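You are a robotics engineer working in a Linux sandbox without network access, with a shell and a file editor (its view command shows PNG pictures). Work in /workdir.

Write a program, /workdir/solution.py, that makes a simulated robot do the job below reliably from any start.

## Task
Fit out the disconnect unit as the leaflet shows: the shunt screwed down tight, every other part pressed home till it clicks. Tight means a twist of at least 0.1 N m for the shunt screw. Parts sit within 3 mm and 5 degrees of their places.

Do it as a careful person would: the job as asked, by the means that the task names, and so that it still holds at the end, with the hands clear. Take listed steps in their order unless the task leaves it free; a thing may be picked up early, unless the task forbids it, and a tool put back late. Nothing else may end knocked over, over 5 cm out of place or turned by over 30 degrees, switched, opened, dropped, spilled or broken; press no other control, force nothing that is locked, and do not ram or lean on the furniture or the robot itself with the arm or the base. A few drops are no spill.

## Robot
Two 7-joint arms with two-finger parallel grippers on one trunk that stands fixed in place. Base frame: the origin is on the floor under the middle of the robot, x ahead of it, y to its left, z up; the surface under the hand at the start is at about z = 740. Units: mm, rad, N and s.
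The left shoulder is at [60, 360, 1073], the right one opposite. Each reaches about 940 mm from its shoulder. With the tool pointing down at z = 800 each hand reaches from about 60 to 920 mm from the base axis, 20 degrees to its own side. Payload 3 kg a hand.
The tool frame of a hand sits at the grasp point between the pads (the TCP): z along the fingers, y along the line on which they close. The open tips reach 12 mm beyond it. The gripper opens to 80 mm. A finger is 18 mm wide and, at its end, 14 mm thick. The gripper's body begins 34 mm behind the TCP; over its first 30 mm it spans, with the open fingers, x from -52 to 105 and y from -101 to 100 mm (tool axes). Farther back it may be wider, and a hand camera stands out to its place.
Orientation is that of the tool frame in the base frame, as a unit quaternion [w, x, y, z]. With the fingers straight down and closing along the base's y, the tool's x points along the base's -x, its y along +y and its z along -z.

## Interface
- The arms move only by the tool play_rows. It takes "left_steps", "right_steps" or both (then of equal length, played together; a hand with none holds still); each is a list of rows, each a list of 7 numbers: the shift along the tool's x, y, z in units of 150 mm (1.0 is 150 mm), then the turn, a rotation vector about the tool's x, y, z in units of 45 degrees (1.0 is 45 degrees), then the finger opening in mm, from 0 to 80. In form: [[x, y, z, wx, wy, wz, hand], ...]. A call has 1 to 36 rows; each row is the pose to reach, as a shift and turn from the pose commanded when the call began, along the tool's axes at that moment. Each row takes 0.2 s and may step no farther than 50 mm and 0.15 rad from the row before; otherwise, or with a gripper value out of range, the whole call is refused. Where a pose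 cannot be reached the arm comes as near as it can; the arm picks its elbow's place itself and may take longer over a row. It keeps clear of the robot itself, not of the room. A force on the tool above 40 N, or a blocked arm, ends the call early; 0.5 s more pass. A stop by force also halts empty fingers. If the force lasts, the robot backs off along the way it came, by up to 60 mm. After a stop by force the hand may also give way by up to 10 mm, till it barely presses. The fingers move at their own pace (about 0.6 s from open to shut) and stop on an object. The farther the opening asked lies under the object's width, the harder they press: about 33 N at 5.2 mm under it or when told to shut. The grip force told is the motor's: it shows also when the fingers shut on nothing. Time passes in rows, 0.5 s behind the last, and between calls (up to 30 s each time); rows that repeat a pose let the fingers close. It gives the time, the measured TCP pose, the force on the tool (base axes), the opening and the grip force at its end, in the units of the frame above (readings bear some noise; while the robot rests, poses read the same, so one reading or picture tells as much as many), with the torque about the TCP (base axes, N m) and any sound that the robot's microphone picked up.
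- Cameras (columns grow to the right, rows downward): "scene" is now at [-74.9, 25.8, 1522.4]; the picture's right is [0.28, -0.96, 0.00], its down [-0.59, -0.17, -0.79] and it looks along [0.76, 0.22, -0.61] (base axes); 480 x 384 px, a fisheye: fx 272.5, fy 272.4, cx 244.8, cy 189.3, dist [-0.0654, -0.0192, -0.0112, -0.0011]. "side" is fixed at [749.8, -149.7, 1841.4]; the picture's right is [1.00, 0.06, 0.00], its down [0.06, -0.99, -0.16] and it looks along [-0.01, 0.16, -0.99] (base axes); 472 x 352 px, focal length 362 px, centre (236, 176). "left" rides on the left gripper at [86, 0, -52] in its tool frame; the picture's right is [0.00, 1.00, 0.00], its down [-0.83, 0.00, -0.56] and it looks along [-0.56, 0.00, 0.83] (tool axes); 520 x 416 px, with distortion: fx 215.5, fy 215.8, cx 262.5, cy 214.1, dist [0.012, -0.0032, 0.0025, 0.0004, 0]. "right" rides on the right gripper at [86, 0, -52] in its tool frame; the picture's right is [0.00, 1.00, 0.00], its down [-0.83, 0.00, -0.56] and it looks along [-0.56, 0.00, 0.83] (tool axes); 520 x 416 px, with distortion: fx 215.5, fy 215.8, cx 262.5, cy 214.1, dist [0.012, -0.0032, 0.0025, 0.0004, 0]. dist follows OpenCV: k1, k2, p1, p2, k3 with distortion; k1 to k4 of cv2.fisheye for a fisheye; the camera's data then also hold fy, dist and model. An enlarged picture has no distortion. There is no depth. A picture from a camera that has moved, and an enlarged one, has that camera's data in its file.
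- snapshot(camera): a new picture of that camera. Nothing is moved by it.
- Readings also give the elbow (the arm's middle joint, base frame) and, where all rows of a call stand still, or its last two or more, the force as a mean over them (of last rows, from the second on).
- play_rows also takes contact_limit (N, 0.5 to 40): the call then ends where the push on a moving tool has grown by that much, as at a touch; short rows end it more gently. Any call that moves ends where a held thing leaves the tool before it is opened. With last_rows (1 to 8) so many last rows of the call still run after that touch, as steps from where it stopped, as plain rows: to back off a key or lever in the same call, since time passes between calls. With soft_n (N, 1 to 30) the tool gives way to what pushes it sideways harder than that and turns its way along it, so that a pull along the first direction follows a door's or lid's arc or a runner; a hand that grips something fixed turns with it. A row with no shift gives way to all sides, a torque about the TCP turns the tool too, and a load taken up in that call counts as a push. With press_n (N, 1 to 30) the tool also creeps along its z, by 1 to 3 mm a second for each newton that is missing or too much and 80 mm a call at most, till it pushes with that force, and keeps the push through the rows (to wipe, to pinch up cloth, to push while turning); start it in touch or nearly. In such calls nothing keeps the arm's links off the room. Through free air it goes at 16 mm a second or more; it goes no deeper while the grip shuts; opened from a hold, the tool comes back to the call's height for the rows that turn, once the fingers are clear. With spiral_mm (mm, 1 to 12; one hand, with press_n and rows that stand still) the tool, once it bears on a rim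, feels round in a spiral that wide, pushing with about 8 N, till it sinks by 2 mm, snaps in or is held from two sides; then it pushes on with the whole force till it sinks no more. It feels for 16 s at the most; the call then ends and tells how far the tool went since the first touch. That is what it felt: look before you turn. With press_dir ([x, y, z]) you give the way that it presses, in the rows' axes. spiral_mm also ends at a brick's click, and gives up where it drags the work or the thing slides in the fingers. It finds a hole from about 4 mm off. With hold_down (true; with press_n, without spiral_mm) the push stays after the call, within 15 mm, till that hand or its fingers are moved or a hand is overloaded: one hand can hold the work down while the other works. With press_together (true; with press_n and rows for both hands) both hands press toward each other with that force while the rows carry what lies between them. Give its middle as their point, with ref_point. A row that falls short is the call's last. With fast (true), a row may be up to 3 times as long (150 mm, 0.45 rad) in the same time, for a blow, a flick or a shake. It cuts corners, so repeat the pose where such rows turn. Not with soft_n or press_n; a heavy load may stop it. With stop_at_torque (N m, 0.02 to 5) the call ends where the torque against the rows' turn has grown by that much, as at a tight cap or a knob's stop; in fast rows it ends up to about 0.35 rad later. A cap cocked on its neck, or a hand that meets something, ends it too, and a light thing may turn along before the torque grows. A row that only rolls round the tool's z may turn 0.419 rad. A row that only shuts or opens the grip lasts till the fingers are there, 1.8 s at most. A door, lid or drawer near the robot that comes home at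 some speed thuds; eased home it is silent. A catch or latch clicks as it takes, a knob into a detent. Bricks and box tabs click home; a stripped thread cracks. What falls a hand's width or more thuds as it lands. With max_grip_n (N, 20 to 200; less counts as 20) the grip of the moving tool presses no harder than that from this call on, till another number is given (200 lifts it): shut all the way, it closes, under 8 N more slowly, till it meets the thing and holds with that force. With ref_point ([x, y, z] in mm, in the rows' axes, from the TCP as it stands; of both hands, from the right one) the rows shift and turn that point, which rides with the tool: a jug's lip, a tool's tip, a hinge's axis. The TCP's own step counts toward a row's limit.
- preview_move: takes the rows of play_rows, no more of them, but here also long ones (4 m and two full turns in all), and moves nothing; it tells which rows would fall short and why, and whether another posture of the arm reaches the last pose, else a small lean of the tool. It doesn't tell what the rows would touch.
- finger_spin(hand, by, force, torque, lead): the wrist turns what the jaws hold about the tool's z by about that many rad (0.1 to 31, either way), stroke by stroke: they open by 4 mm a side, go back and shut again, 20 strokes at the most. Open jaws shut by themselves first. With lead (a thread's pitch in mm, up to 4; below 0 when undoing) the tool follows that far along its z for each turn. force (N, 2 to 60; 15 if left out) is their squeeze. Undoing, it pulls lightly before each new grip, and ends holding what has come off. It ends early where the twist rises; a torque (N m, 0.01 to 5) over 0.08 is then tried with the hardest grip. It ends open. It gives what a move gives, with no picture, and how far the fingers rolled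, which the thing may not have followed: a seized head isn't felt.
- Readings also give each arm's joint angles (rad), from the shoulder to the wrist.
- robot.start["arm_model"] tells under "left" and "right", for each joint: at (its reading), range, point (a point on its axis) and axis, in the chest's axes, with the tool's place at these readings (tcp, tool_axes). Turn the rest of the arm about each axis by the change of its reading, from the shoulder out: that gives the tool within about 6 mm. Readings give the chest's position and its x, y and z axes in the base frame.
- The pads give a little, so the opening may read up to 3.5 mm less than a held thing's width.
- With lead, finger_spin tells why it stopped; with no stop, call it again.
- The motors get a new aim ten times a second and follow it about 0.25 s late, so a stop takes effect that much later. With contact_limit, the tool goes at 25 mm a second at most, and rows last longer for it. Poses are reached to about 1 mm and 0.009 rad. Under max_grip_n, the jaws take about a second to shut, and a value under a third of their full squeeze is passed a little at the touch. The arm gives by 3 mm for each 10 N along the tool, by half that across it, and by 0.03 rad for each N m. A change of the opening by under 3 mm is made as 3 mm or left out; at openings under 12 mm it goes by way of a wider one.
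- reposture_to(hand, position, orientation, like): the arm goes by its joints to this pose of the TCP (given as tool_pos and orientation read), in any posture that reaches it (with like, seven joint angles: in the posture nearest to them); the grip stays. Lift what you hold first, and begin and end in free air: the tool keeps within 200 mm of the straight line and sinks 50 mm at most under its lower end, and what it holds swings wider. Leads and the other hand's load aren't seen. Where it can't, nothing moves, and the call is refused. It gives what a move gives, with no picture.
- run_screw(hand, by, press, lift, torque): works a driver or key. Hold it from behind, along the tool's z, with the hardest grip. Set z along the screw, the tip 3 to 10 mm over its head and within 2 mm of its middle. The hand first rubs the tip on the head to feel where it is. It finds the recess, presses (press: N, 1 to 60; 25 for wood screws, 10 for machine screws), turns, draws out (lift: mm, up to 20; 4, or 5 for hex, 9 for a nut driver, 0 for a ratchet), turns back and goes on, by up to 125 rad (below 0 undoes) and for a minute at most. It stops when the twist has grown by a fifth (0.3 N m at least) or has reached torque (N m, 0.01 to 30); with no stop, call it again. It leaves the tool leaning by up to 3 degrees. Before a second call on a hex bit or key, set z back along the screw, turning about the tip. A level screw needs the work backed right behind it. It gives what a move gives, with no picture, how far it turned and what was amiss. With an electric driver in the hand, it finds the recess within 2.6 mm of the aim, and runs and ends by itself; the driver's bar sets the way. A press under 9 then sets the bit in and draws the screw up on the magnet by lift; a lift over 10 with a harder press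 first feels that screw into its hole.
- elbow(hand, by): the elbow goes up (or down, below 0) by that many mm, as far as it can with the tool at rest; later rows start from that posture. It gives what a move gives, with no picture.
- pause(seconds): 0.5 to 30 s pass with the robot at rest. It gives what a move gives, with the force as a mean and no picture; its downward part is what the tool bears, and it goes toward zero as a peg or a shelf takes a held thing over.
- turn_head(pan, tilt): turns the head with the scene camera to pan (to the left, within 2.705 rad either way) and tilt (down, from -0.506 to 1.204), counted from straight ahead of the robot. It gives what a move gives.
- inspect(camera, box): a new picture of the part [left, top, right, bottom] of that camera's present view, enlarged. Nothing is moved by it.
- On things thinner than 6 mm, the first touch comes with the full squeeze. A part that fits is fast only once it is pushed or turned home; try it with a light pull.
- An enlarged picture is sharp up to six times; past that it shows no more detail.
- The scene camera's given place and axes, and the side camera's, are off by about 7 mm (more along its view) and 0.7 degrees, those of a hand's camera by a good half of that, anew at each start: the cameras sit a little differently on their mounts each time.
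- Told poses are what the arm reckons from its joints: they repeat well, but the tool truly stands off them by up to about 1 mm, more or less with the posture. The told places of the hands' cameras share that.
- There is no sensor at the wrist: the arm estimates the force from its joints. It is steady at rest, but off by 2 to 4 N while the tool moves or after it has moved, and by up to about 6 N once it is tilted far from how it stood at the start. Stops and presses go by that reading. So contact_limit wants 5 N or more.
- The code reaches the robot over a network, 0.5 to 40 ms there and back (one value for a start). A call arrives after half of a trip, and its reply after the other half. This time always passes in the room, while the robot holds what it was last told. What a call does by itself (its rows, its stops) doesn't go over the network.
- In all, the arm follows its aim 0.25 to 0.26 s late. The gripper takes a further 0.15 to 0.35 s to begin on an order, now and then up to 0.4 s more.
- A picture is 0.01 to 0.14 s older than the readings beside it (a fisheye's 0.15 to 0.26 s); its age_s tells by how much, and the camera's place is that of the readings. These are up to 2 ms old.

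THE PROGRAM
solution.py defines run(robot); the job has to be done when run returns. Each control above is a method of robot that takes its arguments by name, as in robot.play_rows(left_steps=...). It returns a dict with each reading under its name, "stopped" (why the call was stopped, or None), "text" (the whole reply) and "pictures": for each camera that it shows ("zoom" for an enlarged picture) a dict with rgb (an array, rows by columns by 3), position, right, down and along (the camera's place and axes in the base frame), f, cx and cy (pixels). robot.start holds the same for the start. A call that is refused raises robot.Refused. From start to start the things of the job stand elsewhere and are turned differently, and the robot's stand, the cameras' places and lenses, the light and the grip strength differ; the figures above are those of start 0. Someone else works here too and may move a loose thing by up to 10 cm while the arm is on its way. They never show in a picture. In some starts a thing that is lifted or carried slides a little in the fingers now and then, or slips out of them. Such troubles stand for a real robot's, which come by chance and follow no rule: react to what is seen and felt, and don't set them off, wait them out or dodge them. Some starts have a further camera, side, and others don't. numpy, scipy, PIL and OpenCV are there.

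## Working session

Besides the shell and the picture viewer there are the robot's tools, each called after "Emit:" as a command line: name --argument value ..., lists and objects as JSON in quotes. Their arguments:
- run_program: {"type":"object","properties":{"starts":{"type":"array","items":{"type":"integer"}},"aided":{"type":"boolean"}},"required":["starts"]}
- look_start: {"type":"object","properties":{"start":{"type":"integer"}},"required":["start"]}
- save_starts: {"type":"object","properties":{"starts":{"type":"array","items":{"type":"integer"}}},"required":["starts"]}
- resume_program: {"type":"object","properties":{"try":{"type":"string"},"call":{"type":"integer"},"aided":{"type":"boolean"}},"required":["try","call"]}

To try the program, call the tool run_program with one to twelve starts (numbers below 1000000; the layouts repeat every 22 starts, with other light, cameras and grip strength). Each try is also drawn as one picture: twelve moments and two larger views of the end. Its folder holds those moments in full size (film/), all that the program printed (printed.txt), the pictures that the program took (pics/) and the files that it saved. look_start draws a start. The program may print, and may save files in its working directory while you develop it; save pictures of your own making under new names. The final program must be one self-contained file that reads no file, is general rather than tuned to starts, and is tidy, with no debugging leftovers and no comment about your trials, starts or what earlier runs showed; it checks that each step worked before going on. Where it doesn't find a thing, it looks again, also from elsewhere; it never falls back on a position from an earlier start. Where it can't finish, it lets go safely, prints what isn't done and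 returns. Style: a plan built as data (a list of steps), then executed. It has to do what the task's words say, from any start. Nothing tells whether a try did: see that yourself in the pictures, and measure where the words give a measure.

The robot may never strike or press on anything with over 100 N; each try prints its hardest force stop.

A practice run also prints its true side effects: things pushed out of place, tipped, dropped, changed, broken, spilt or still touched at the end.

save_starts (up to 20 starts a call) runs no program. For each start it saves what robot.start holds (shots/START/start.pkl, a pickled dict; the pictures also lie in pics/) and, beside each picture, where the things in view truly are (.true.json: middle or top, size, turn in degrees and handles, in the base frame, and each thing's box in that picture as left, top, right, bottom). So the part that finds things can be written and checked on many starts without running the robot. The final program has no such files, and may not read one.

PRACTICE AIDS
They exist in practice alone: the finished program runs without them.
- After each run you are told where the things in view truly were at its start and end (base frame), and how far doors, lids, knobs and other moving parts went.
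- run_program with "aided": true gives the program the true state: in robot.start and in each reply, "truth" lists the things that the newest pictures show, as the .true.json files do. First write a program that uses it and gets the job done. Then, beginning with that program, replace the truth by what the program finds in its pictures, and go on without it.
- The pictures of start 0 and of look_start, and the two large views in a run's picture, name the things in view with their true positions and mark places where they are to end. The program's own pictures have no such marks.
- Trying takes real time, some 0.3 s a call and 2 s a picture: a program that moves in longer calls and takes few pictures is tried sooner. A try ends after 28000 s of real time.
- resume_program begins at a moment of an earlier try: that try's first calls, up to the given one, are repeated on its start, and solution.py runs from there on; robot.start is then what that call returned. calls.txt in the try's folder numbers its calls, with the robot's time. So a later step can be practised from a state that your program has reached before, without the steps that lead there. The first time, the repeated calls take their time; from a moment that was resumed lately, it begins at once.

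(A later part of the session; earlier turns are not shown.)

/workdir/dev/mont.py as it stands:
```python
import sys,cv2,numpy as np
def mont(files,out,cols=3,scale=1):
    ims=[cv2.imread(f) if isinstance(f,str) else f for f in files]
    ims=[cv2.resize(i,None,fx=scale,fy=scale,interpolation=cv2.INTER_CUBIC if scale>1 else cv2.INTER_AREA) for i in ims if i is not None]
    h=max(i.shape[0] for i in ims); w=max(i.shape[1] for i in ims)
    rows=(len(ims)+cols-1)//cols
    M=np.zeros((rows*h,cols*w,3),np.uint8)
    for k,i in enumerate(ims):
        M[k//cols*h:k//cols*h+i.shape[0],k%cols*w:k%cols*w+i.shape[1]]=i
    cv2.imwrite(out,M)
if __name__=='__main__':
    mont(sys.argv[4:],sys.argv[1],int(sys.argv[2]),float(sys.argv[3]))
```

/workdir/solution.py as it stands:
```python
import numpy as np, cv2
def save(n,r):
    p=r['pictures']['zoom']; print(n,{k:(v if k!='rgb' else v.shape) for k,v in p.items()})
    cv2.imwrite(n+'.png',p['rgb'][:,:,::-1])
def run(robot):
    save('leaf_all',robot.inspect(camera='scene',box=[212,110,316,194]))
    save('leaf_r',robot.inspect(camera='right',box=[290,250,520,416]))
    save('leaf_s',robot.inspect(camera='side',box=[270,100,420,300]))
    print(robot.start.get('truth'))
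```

Emit:
run_program --starts '[1]' --aided true

```text
start 1: the program ran to its end; ended at 0 s after 3 calls; force stops 0; side effects: none; picture: runs/003_start1/film.png
truly, at the start (base frame, mm): copper shunt middle [848.0, -209.0, 750.0], turned -114.0 degrees; shunt screw middle [673.0, -239.0, 762.0], turned -70.0 degrees; shunt screw middle [684.0, -267.0, 762.0], turned -70.0 degrees; cartridge fuse middle [653.0, -181.0, 771.0], turned -70.0 degrees; precharge resistor middle [655.0, 104.0, 761.0], turned -90.0 degrees; precharge relay middle [654.0, 290.0, 765.0], turned -90.0 degrees; heater relay middle [655.0, 240.0, 765.0], turned -90.0 degrees; large blade fuse middle [655.0, 192.0, 763.0], turned -90.0 degrees; large blade fuse middle [655.0, 158.0, 763.0], turned -90.0 degrees; clear cover middle [858.0, 218.0, 776.0], turned -93.0 degrees; service plug middle [699.0, -311.0, 771.0], turned -70.0 degrees; relay holder middle [655.0, 192.0, 749.0], turned -90.0 degrees; fuse holder middle [673.0, -239.0, 755.0], turned -70.0 degrees; electric cross screwdriver middle [943.0, -366.0, 899.0], turned -54.0 degrees; way bar (green end pushed in: it drives in; red: o middle [939.0, -368.0, 848.0], slid to 5.0 (shut -5.0, open 5.0)
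truly, at the end (base frame, mm): copper shunt middle [848.0, -209.0, 750.0], turned -114.0 degrees; shunt screw middle [673.0, -239.0, 762.0], turned -70.0 degrees; shunt screw middle [684.0, -267.0, 762.0], turned -70.0 degrees; cartridge fuse middle [653.0, -181.0, 771.0], turned -70.0 degrees; precharge resistor middle [655.0, 104.0, 761.0], turned -90.0 degrees; precharge relay middle [654.0, 290.0, 765.0], turned -90.0 degrees; heater relay middle [655.0, 240.0, 765.0], turned -90.0 degrees; large blade fuse middle [655.0, 192.0, 763.0], turned -90.0 degrees; large blade fuse middle [655.0, 158.0, 763.0], turned -90.0 degrees; clear cover middle [858.0, 218.0, 776.0], turned -93.0 degrees; service plug middle [699.0, -311.0, 771.0], turned -70.0 degrees; relay holder middle [655.0, 192.0, 749.0], turned -90.0 degrees; fuse holder middle [673.0, -239.0, 755.0], turned -70.0 degrees; electric cross screwdriver middle [943.0, -366.0, 899.0], turned -54.0 degrees; way bar (green end pushed in: it drives in; red: o middle [939.0, -368.0, 848.0], slid to 5.0 (shut -5.0, open 5.0)
truly, parts that move: way bar (green end pushed in: it drives in; red: o slides from -5 (shut) to 5 (open) mm: 5 at the start, 5 to 5 on the way, 5 at the end
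 3)}
leaf_s {'position': array([ 448.2,  -25.2, 1774.1]), 'right': array([ 3.e-04, -1.e+00,  0.e+00]), 'down': array([-9.634e-01, -3.000e-04, -2.680e-01]), 'along': array([ 2.680e-01,  1.000e-04, -9.634e-01]), 'f': 739.1, 'cx': 56.6, 'cy': 133.8, 'age_s': 0.039, 'rgb': (352, 472, 3)}
[{'name': 'copper shunt', 'centre': [848.0, -209.0, 750.0], 'size': [72.0, 18.0, 19.0], 'yaw': -114.0, 'tilt': 0, 'foot_top_z': [740.0, 759.0]}, {'name': 'shunt screw', 'centre': [673.0, -239.0, 762.0], 'size': [11.0, 11.0, 16.0], 'yaw': -70.0, 'tilt': 0, 'foot_top_z': [754.0, 770.0]}, {'name': 'shunt screw', 'centre': [684.0, -267.0, 762.0], 'size': [11.0, 11.0, 16.0], 'yaw': -70.0, 'tilt': 0, 'foot_top_z': [754.0, 770.0]}, {'name': 'cartridge fuse', 'centre': [653.0, -181.0, 771.0], 'size': [51.0, 14.0, 14.0], 'yaw': -70.0, 'tilt': 5, 'foot_top_z': [763.0, 779.0]}, {'name': 'precharge resistor', 'centre': [655.0, 104.0, 761.0], 'size': [50.0, 14.0, 23.0], 'yaw': -90.0, 'tilt': 0, 'foot_top_z': [750.0, 773.0]}, {'name': 'precharge relay', 'centre': [654.0, 290.0, 765.0], 'size': [28.0, 28.0, 36.0], 'yaw': -90.0, 'tilt': 0, 'foot_top_z': [747.0, 783.0]}, {'name': 'heater relay', 'centre': [655.0, 240.0, 765.0], 'size': [28.0, 28.0, 36.0], 'yaw': -90.0, 'tilt': 0, 'foot_top_z': [747.0, 783.0]}, {'name': 'large blade fuse', 'centre': [655.0, 192.0, 763.0], 'size': [9.0, 29.0, 29.0], 'yaw': -90.0, 'tilt': 0, 'foot_top_z': [748.0, 777.0]}, {'name': 'large blade fuse', 'centre': [655.0, 158.0, 763.0], 'size': [9.0, 29.0, 29.0], 'yaw': -90.0, 'tilt': 0, 'foot_top_z': [748.0, 777.0]}, {'name': 'clear cover', 'centre': [858.0, 218.0, 776.0], 'size': [230.0, 120.0, 72.0], 'yaw': -93.0, 'tilt': 0, 'foot_top_z': [740.0, 812.0]}, {'name': 'service plug', 'centre': [699.0, -311.0, 771.0], 'size': [34.0,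 56.0, 54.0], 'yaw': -70.0, 'tilt': 0, 'foot_top_z': [744.0, 797.0]}, {'name': 'relay holder', 'centre': [655.0, 192.0, 749.0], 'size': [250.0, 56.0, 18.0], 'yaw': -90.0, 'tilt': 0, 'foot_top_z': [740.0, 758.0]}, {'name': 'fuse holder', 'centre': [673.0, -239.0, 755.0], 'size': [200.0, 56.0, 30.0], 'yaw': -70.0, 'tilt': 0, 'foot_top_z': [740.0, 770.0]}, {'name': 'electric cross screwdriver', 'centre': [943.0, -366.0, 899.0], 'size': [42.0, 42.0, 134.0], 'yaw': -54.0, 'tilt': 0, 'foot_top_z': [832.0, 966.0]}, {'name': 'way bar (green end pushed in: it drives in; red: o', 'centre': [939.0, -368.0, 848.0], 'moves': 'slides', 'axis': [-0.81, -0.58, -0.01], 'now': 5.0, 'shut_open': [-5.0, 5.0]}]
```

```bash
cd /workdir; ls -R runs/003_start1 | head -40; cat runs/003_start1/printed.txt | cut -c1-400; cat runs/003_start1/calls.txt; python3 dev/mont.py view/m1.png 2 2 runs/003_start1/leaf_*.png
```

```text
runs/003_start1:
calls.txt
film
film.png
leaf_all.png
leaf_r.png
leaf_s.png
pics
printed.txt
solution.py

runs/003_start1/film:
00_0s.png
01_0s.png
02_0s.png
03_0s.png
04_0s.png
05_0s.png
06_0s.png
07_0s.png
08_0s.png
09_0s.png
10_0s.png
11_0s.png

runs/003_start1/pics:
000_left.json
000_left.png
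000_right.json
000_right.png
000_scene.json
000_scene.png
000_side.json
000_side.png
001_zoom.json
001_zoom.png
002_zoom.json
002_zoom.png
003_zoom.json
003_zoom.png
leaf_all {'position': array([ -70.9,    2.5, 1523.2]), 'right': array([ 0.0268, -0.9996,  0.    ]), 'down': array([-0.608 , -0.0163, -0.7938]), 'along': array([ 0.7935,  0.0213, -0.6082]), 'f': 1186.8, 'cx': 148.7, 'cy': 413.7, 'age_s': 0.188, 'rgb': (480, 480, 3)}
leaf_r {'position': array([ 476.1, -356.5, 1121.1]), 'right': array([1.0e-04, 1.0e+00, 1.1e-03]), 'down': array([ 8.264e-01, -7.000e-04,  5.631e-01]), 'along': array([ 0.5631,  0.0009, -0.8264]), 'f': 493.4, 'cx': -62.0, 'cy': -58.4, 'age_s': 0.053, 'rgb': (417, 520, 3)}
leaf_s {'position': array([ 448.2,  -25.2, 1774.1]), 'right': array([ 3.e-04, -1.e+00,  0.e+00]), 'down': array([-9.634e-01, -3.000e-04, -2.680e-01]), 'along': array([ 2.680e-01,  1.000e-04, -9.634e-01]), 'f': 739.1, 'cx': 56.6, 'cy': 133.8, 'age_s': 0.039, 'rgb': (352, 472, 3)}
[{'name': 'copper shunt', 'centre': [848.0, -209.0, 750.0], 'size': [72.0, 18.0, 19.0], 'yaw': -114.0, 'tilt': 0, 'foot_top_z': [740.0, 759.0]}, {'name': 'shunt screw', 'centre': [673.0, -239.0, 762.0], 'size': [11.0, 11.0, 16.0], 'yaw': -70.0, 'tilt': 0, 'foot_top_z': [754.0, 770.0]}, {'name': 'shunt screw', 'centre': [684.0, -267.0, 762.0], 'size': [11.0, 11.0, 16.0], 'yaw': -70.0, 'tilt': 0, 'f
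1 0.0 s inspect
2 0.1 s inspect
3 0.1 s inspect
```

View /workdir/view/m1.png

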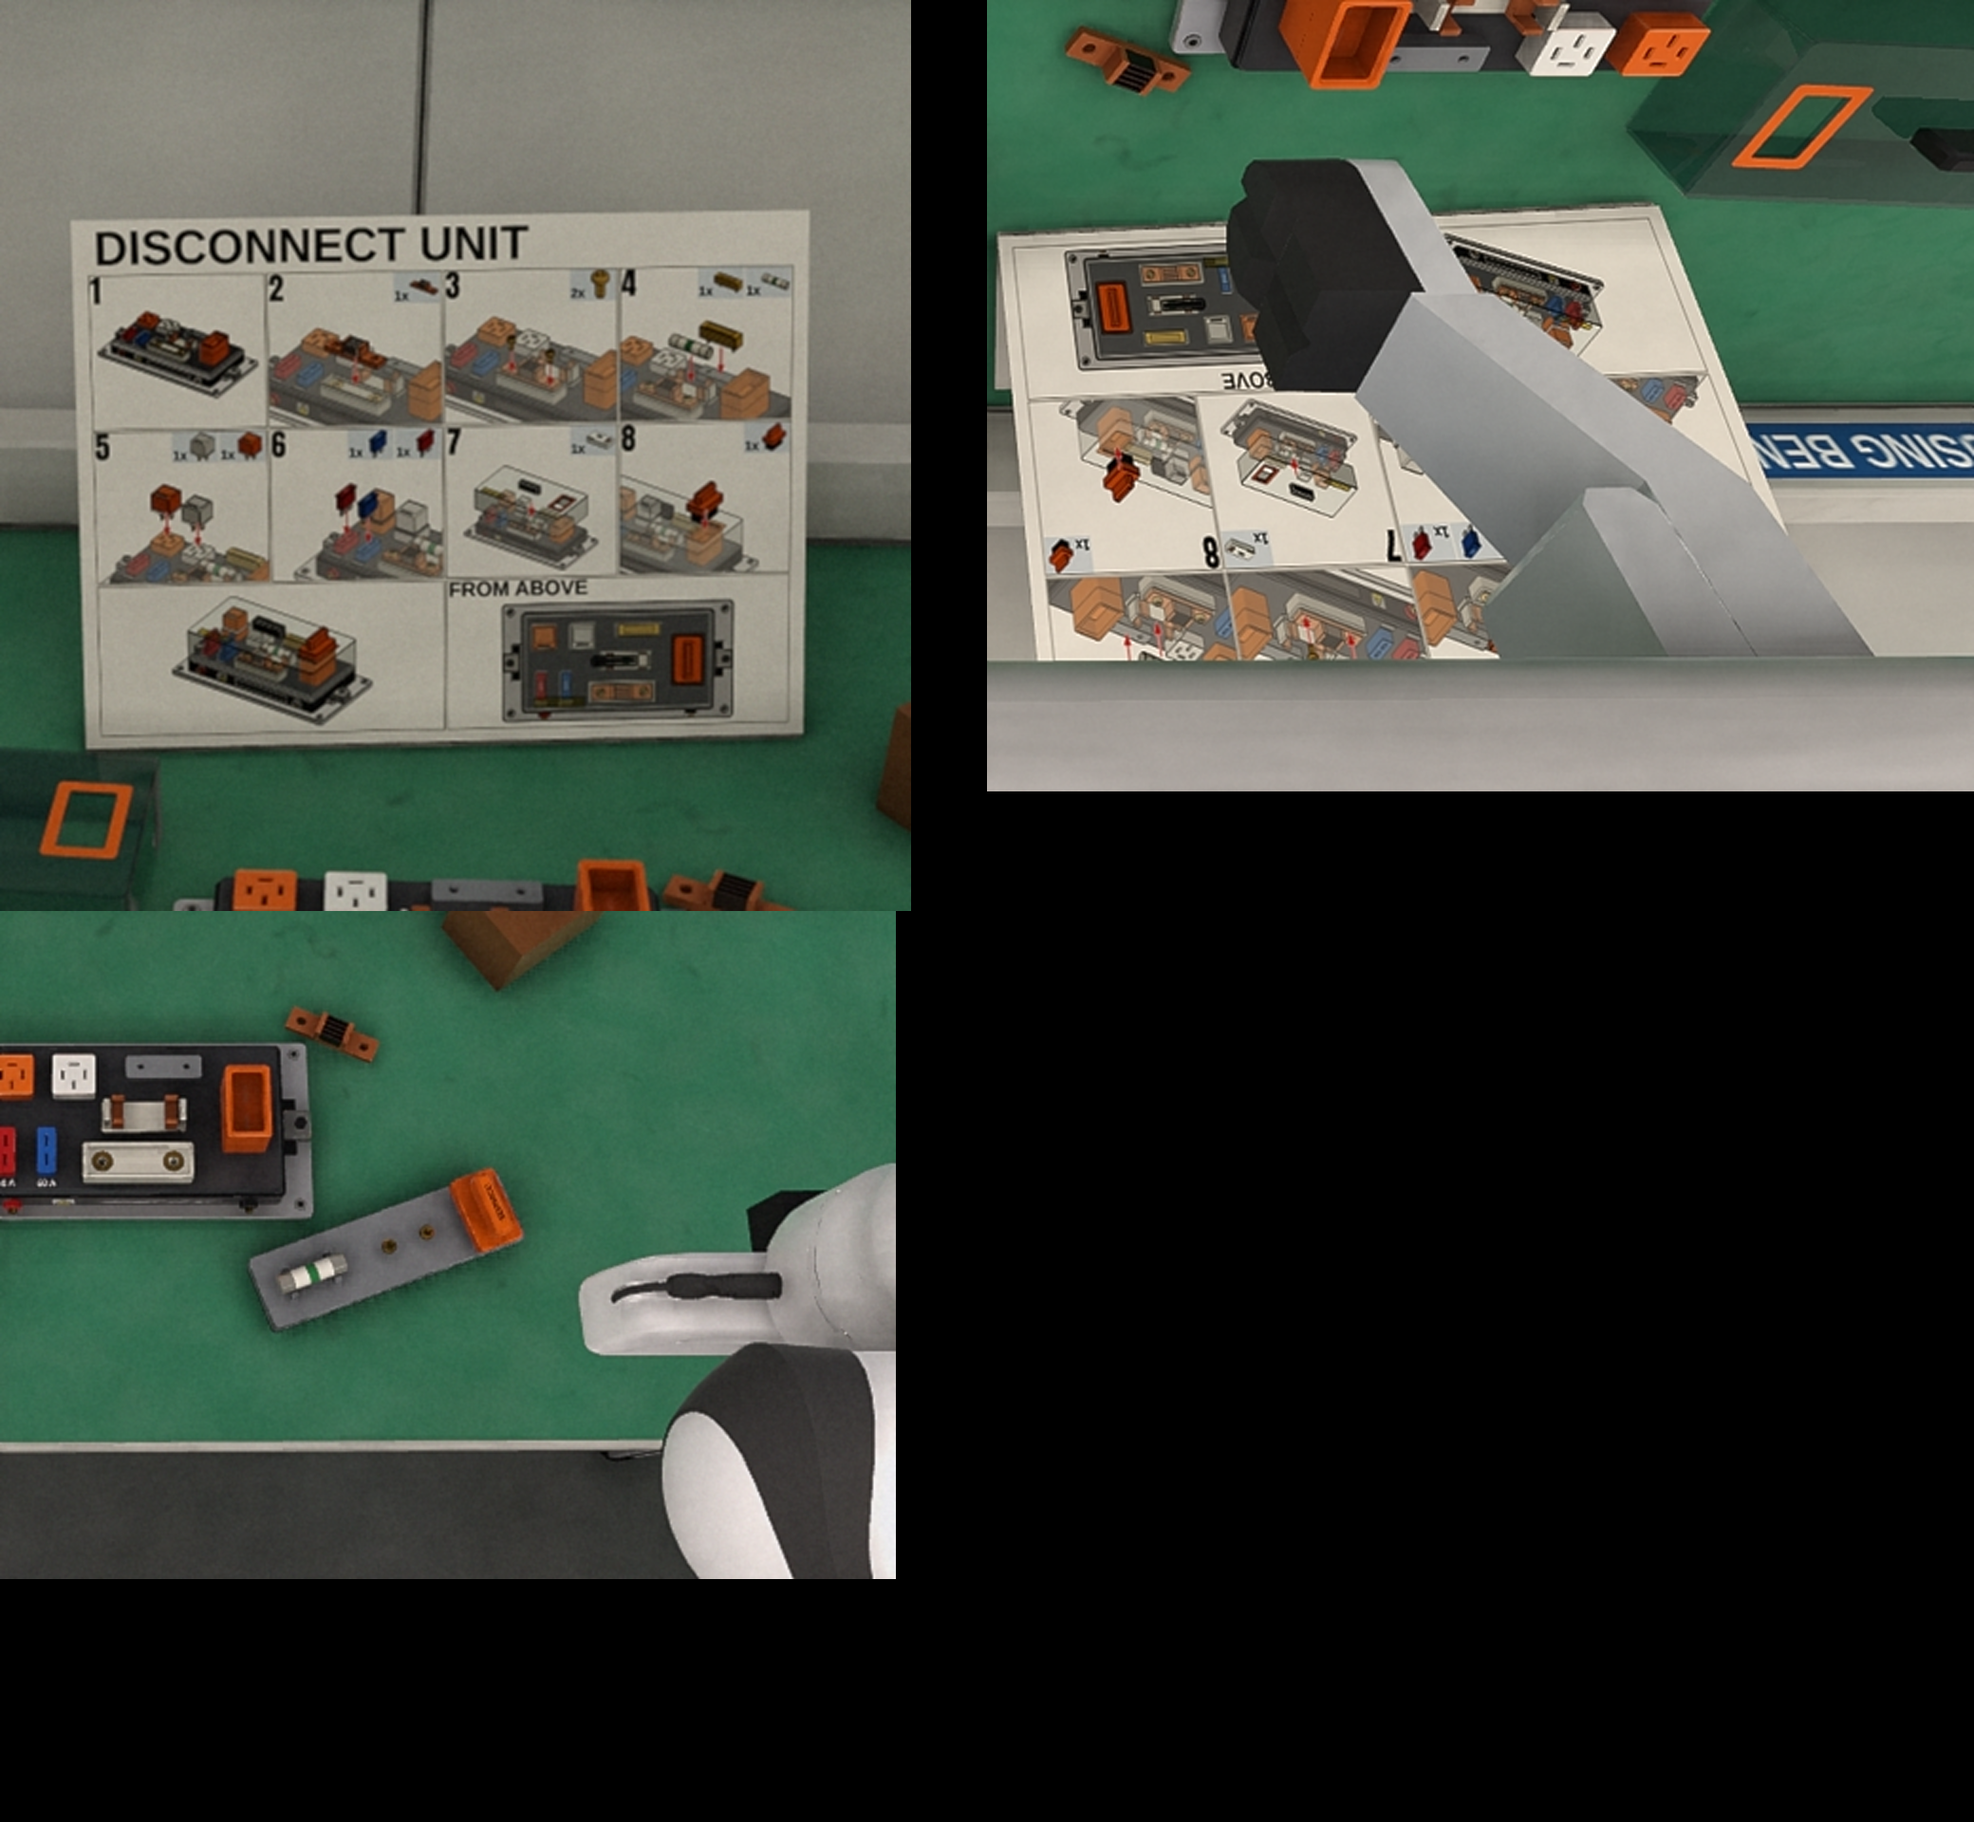

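View /workdir/runs/003_start1/film.png

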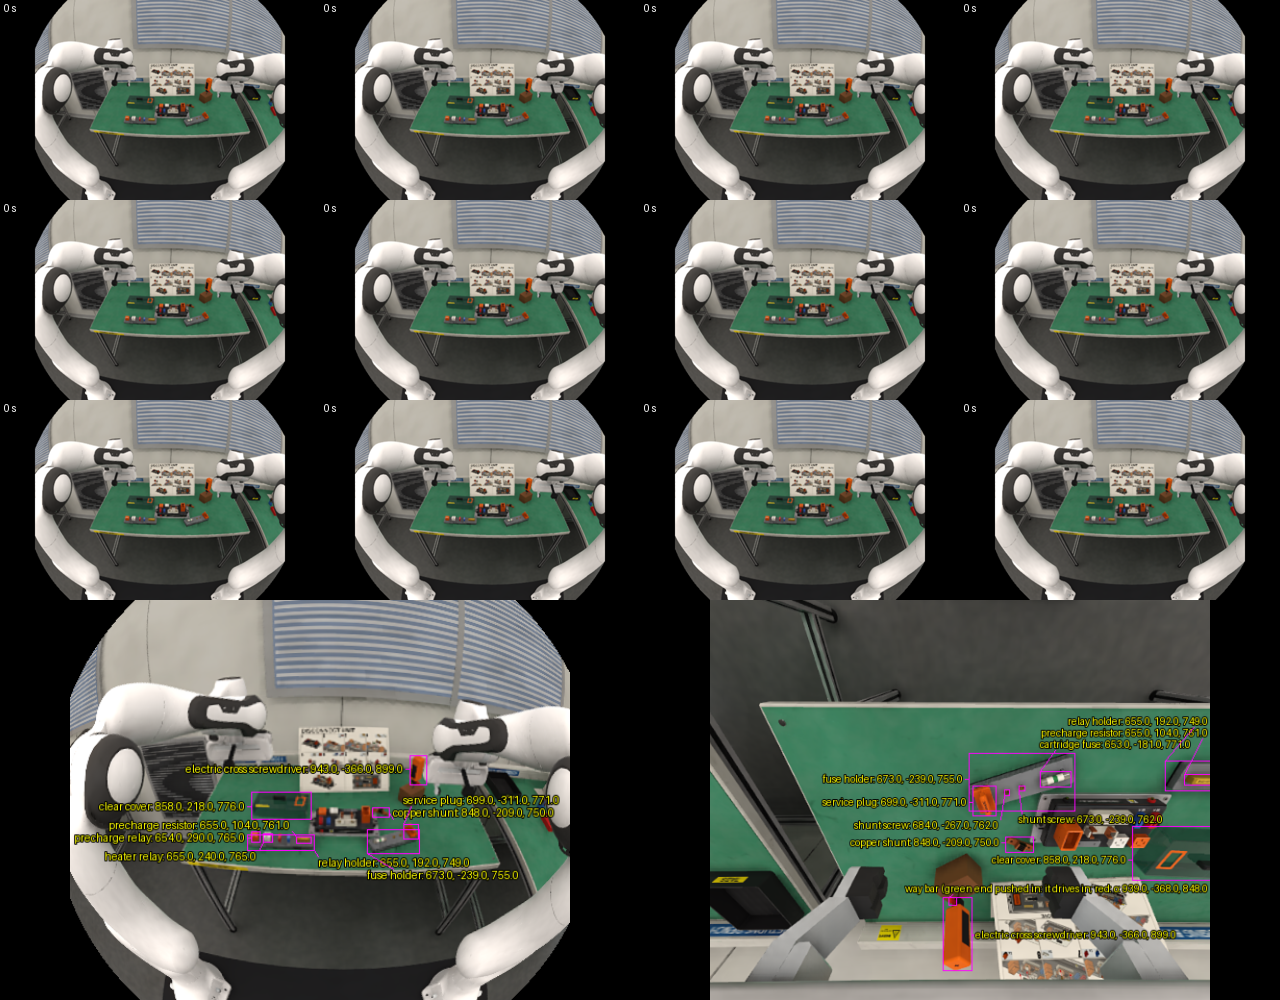

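```bash
cd /workdir; cat > dev/lib0.py <<'E'
import numpy as np, cv2, pickle, time
from scipy.spatial.transform import Rotation as Rot
np.set_printoptions(precision=2,suppress=True,linewidth=160)
def qR(q): return Rot.from_quat([q[1],q[2],q[3],q[0]]).as_matrix()
def Rz(d): return Rot.from_euler('z',d,degrees=True).as_matrix()
def Ry(d): return Rot.from_euler('y',d,degrees=True).as_matrix()
def Rx(d): return Rot.from_euler('x',d,degrees=True).as_matrix()
DOWN=np.diag([-1.,1,-1])
class Arm:
    def __init__(s,robot,h):
        s.r=robot; s.h=h; s.read(robot.start); s.cp=s.p.copy(); s.cR=s.R.copy(); s.o=s.open
    def read(s,r):
        h=s.h; s.last=r
        s.p=np.array(r[h+'_tool_pos'],float); s.R=qR(r[h+'_orientation']); s.F=np.array(r[h+'_wrist_force']); s.open=r[h+'_opening']
    def go(s,p,R=None,o=None,step=40,hold=0,v=False,**kw):
        p=np.array(p,float); R=s.cR if R is None else R
        if o is not None: s.o=o
        d=s.cR.T@(p-s.cp); w=Rot.from_matrix(s.cR.T@R).as_rotvec()
        n=int(max(1,np.ceil(np.linalg.norm(d)/step),np.ceil(np.linalg.norm(w)/0.14)))
        rows=[[*(d*k/n/150),*(w*k/n/(np.pi/4)),s.o] for k in range(1,n+1)]
        rows+=[rows[-1]]*hold
        r=s.r.play_rows(**{s.h+'_steps':[[float(x) for x in a] for a in rows]},**kw); s.read(r)
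        s.cp,s.cR=p,R
        if v: print(r['text'])
        print(s.h,'t',r['time_s'],'aim',p,'err',s.p-p,np.degrees(Rot.from_matrix(s.R@R.T).as_rotvec()),'F',s.F,'o',s.open,r['stopped'],list(r['pictures']))
        return r
    def shot(s,name,box=None,at=None,zoom=3):
        if at is not None:
            q=s.R.T@(np.array(at)-s.p)-np.array([86,0,-52.])
            x=q[1]; y=q@[-.8276,0,-.5613]; z=q@[-.5613,0,.8276]
            u=262+215*x/z; v=214+215*y/z
            box=[int(u-260/zoom),int(v-208/zoom),int(u+260/zoom),int(v+208/zoom)]
            box=[max(box[0],0),max(box[1],0),min(box[2],520),min(box[3],416)]
        t=time.time()
        r=s.r.snapshot(camera=s.h) if box is None else s.r.inspect(camera=s.h,box=box)
        p=dict(r['pictures'][s.h if box is None else 'zoom']); p['tp']=s.p; p['tR']=s.R; p['box']=box; p['open']=s.open
        cv2.imwrite(name+'.png',p['rgb'][:,:,::-1]); pickle.dump(p,open(name+'.pkl','wb'))
        print(name,box,p['rgb'].shape,p['f'],p['cx'],p['cy'],p.get('fy'),'%.1fs'%(time.time()-t))
        return p
    def view(s,at,dist,yaw=0,tilt=0,o=None):
        R=Rz(yaw)@Ry(tilt)@DOWN
        cam=np.array(at,float)-dist*(R@[-.5613,0,.8276])
        return s.go(cam-R@[86,0,-52.],R,o)
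def truth(robot,name):
    return [t for t in robot.start['truth'] if t['name'].startswith(name)]
E
cat dev/lib0.py > solution.py; cat >> solution.py <<'E'
def run(robot):
    L=Arm(robot,'left'); A=Arm(robot,'right')
    A.go([620,-100,1000],v=True)
    A.view([780,-50,780],230,0,25); A.shot('u0')
    A.shot('u1',at=[780,-50,780],zoom=2)
    A.shot('u2',at=[780,-100,780],zoom=4)
    A.shot('u3',at=[780,-40,780],zoom=4)
    A.shot('u4',at=[780,20,780],zoom=4)
    A.view([1050,-40,860],330,0,-25); A.shot('l0')
    A.shot('l1',box=[130,80,260,184]);A.shot('l2',box=[260,80,390,184]);A.shot('l3',box=[130,184,260,288]);A.shot('l4',box=[260,184,390,288])
    A.view([943,-366,860],260,0,-15); A.shot('d0'); A.shot('d1',at=[943,-366,870],zoom=2.2)
    A.view([673,-239,770],200,0,0); A.shot('f0'); A.shot('f1',at=[673,-239,770],zoom=2)
    L.view([655,192,770],200,0,0); L.shot('r0'); L.shot('r1',at=[655,250,770],zoom=3);L.shot('r2',at=[655,140,770],zoom=3)
    L.view([858,218,790],250,0,0); L.shot('c1',at=[858,218,790],zoom=2)
E
```

```text
(no output)
```

Emit:
run_program --starts '[1]' --aided true

```text
start 1: the program ran to its end; ended at 16 s after 25 calls; force stops 0; side effects: none; picture: runs/004_start1/film.png
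truly, at the start (base frame, mm): copper shunt middle [848.0, -209.0, 750.0], turned -114.0 degrees; shunt screw middle [673.0, -239.0, 762.0], turned -70.0 degrees; shunt screw middle [684.0, -267.0, 762.0], turned -70.0 degrees; cartridge fuse middle [653.0, -181.0, 771.0], turned -70.0 degrees; precharge resistor middle [655.0, 104.0, 761.0], turned -90.0 degrees; precharge relay middle [654.0, 290.0, 765.0], turned -90.0 degrees; heater relay middle [655.0, 240.0, 765.0], turned -90.0 degrees; large blade fuse middle [655.0, 192.0, 763.0], turned -90.0 degrees; large blade fuse middle [655.0, 158.0, 763.0], turned -90.0 degrees; clear cover middle [858.0, 218.0, 776.0], turned -93.0 degrees; service plug middle [699.0, -311.0, 771.0], turned -70.0 degrees; relay holder middle [655.0, 192.0, 749.0], turned -90.0 degrees; fuse holder middle [673.0, -239.0, 755.0], turned -70.0 degrees; electric cross screwdriver middle [943.0, -366.0, 899.0], turned -54.0 degrees; way bar (green end pushed in: it drives in; red: o middle [939.0, -368.0, 848.0], slid to 5.0 (shut -5.0, open 5.0)
truly, at the end (base frame, mm): copper shunt middle [848.0, -209.0, 750.0], turned -114.0 degrees; shunt screw middle [673.0, -239.0, 762.0], turned -70.0 degrees; shunt screw middle [684.0, -267.0, 762.0], turned -70.0 degrees; cartridge fuse middle [653.0, -181.0, 771.0], turned -70.0 degrees; precharge resistor middle [655.0, 104.0, 761.0], turned -90.0 degrees; precharge relay middle [654.0, 290.0, 765.0], turned -90.0 degrees; heater relay middle [655.0, 240.0, 765.0], turned -90.0 degrees; large blade fuse middle [655.0, 192.0, 763.0], turned -90.0 degrees; large blade fuse middle [655.0, 158.0, 763.0], turned -90.0 degrees; clear cover middle [858.0, 218.0, 776.0], turned -93.0 degrees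; service plug middle [699.0, -311.0, 771.0], turned -70.0 degrees; fuse holder middle [673.0, -239.0, 755.0], turned -70.0 degrees; relay holder middle [655.0, 192.0, 749.0], turned -90.0 degrees; way bar (green end pushed in: it drives in; red: o middle [939.0, -368.0, 848.0], slid to 5.0 (shut -5.0, open 5.0); electric cross screwdriver middle [943.0, -366.0, 899.0], turned -54.0 degrees; electric cross screwdriver shaft middle [944.0, -365.0, 795.0], turned to -0.0 degrees (shut 0.0, open 360.0)
truly, parts that move: way bar (green end pushed in: it drives in; red: o slides from -5 (shut) to 5 (open) mm: 5 at the start, 5 to 5 on the way, 5 at the end; electric cross screwdriver shaft turns from 0 (shut) to 360 (open) degrees: -0 at the start, -0 to -0 on the way, -0 at the end
0.049, 0.061, 1.95, -0.003, 1.143, 0.155]
left_elbow: [156.9, 345.8, 1385.0]
right_tool_pos: [620.2, -101.5, 1000.3]
right_orientation: [0.0, 0.0, 1.0, 0.0]
right_wrist_force: [-1.1, 1.2, 1.4]
right_ft_torque: [-0.17, -0.21, 0.04]
right_opening: 80.0
right_grip_force: 0.0
right_joint angles: [0.264, 0.279, 0.18, 1.894, -0.059, 0.976, 0.471]
right_elbow: [214.7, -303.0, 1355.2]
right joints allow a turn about the tool's z of: [1.571, -4.712]
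chest position: [0.0, 0.3, 1073.2]
chest axes: [[1.0, 0.0, 0.0], [0.0, 1.0, 0.0], [0.0, 0.0, 1.0]]
head pan, tilt: [0.026, 0.654]
right t 2.7 aim [ 620. -100. 1000.] err [ 0.2 -1.5  0.3] [0. 0. 0.] F [-1.1  1.2  1.4] o 80.0 None []
right t 5.5 aim [799.41 -50.   923.6 ] err [-58.61 -16.6   23.9 ] [ 0.   -7.86  0.  ] F [-1.   0.1  0.3] o 80.0 None []
u0 None (416, 520, 3) 215.5 262.5 214.1 215.8 1.0s
u1 [145, 134, 405, 342] (417, 520, 3) 432.6 235.3 161.8 None 0.5s
u2 [169, 186, 299, 290] (417, 520, 3) 862.5 373.8 113.9 None 0.5s
u3 [218, 186, 348, 290] (417, 520, 3) 863.6 178.1 113.6 None 0.5s
u4 [267, 186, 397, 290] (417, 520, 3) 865.8 -18.1 113.5 None 0.6s
right t 7.7 aim [ 866.62  -40.   1018.46] err [-72.42 -16.1   32.94] [ 0.27 -7.99 -0.17] F [-0.5  1.   1.8] o 80.0 None []
l0 None (416, 520, 3) 215.5 262.5 214.1 215.8 0.8s
l1 [130, 80, 260, 184] (417, 520, 3) 864.1 529.9 537.5 None 0.5s
l2 [260, 80, 390, 184] (417, 520, 3) 865.2 10.2 537.9 None 0.4s
l3 [130, 184, 260, 288] (417, 520, 3) 864.7 529.9 121.5 None 0.4s
l4 [260, 184, 390, 288] (417, 520, 3) 865.8 9.9 121.4 None 0.4s
right t 10.2 aim [ 842.87 -366.   1002.1 ] err [-69.57 -16.    29.7 ] [ 0.31 -8.07  0.27] F [0.7 0.4 2.5] o 80.0 None []
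d0 None (416, 520, 3) 215.5 262.5 214.1 215.8 0.6s
d1 [153, 118, 389, 307] (417, 520, 3) 476.3 241.5 212.7 None 0.5s
right t 12.3 aim [ 646.74 -239.    883.52] err [-51.14 -16.3    3.58] [ 0.   -8.15  0.23] F [-1.3  0.9  0.9] o 80.0 None []
f0 None (416, 520, 3) 215.5 262.5 214.1 215.8 0.9s
f1 [146, 129, 406, 337] (417, 520, 3) 432.6 233.3 171.7 None 0.5s
left t 14.1 aim [628.74 192.   883.52] err [-0.54 -0.3   0.68] [0.11 0.   0.  ] F [-0.2  0.5 -0.1] o 80.0 None []
r0 None (416, 520, 3) 215.5 262.5 214.1 215.8 0.6s
r1 [237, 144, 410, 283] (417, 520, 3) 648.7 77.4 210.8 None 0.4s
r2 [119, 144, 293, 283] (417, 520, 3) 645.9 428.6 210.9 None 0.4s
left t 15.7 aim [803.67 218.   944.9 ] err [-0.57  0.1   0.4 ] [0.   0.23 0.  ] F [-0.5  1.4 -0.7] o 80.0 None []
c1 [131, 110, 391, 318] (417, 520, 3) 432.6 263.0 209.4 None 0.5s
```

```bash
cd /workdir; R=runs/004_start1; python3 dev/mont.py view/m1.png 3 1.25 $R/u0.png $R/u1.png $R/u2.png $R/u3.png $R/u4.png $R/d1.png $R/f1.png $R/r1.png $R/r2.png; head -30 $R/printed.txt
```

```text
time_s: 2.7
left_tool_pos: [623.0, 273.4, 1093.0]
left_orientation: [0.0, 0.0, 1.0, 0.0]
left_wrist_force: [-0.5, 1.0, 0.3]
left_ft_torque: [-0.07, -0.07, 0.07]
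left_opening: 80.0
left_grip_force: 0.0
left_joint angles: [0.093, 0.049, 0.061, 1.95, -0.003, 1.143, 0.155]
left_elbow: [156.9, 345.8, 1385.0]
right_tool_pos: [620.2, -101.5, 1000.3]
right_orientation: [0.0, 0.0, 1.0, 0.0]
right_wrist_force: [-1.1, 1.2, 1.4]
right_ft_torque: [-0.17, -0.21, 0.04]
right_opening: 80.0
right_grip_force: 0.0
right_joint angles: [0.264, 0.279, 0.18, 1.894, -0.059, 0.976, 0.471]
right_elbow: [214.7, -303.0, 1355.2]
right joints allow a turn about the tool's z of: [1.571, -4.712]
chest position: [0.0, 0.3, 1073.2]
chest axes: [[1.0, 0.0, 0.0], [0.0, 1.0, 0.0], [0.0, 0.0, 1.0]]
head pan, tilt: [0.026, 0.654]
right t 2.7 aim [ 620. -100. 1000.] err [ 0.2 -1.5  0.3] [0. 0. 0.] F [-1.1  1.2  1.4] o 80.0 None []
right t 5.5 aim [799.41 -50.   923.6 ] err [-58.61 -16.6   23.9 ] [ 0.   -7.86  0.  ] F [-1.   0.1  0.3] o 80.0 None []
u0 None (416, 520, 3) 215.5 262.5 214.1 215.8 1.0s
u1 [145, 134, 405, 342] (417, 520, 3) 432.6 235.3 161.8 None 0.5s
u2 [169, 186, 299, 290] (417, 520, 3) 862.5 373.8 113.9 None 0.5s
u3 [218, 186, 348, 290] (417, 520, 3) 863.6 178.1 113.6 None 0.5s
u4 [267, 186, 397, 290] (417, 520, 3) 865.8 -18.1 113.5 None 0.6s
right t 7.7 aim [ 866.62  -40.   1018.46] err [-72.42 -16.1   32.94] [ 0.27 -7.99 -0.17] F [-0.5  1.   1.8] o 80.0 None []
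l0 None (416, 520, 3) 215.5 262.5 214.1 215.8 0.8s
```

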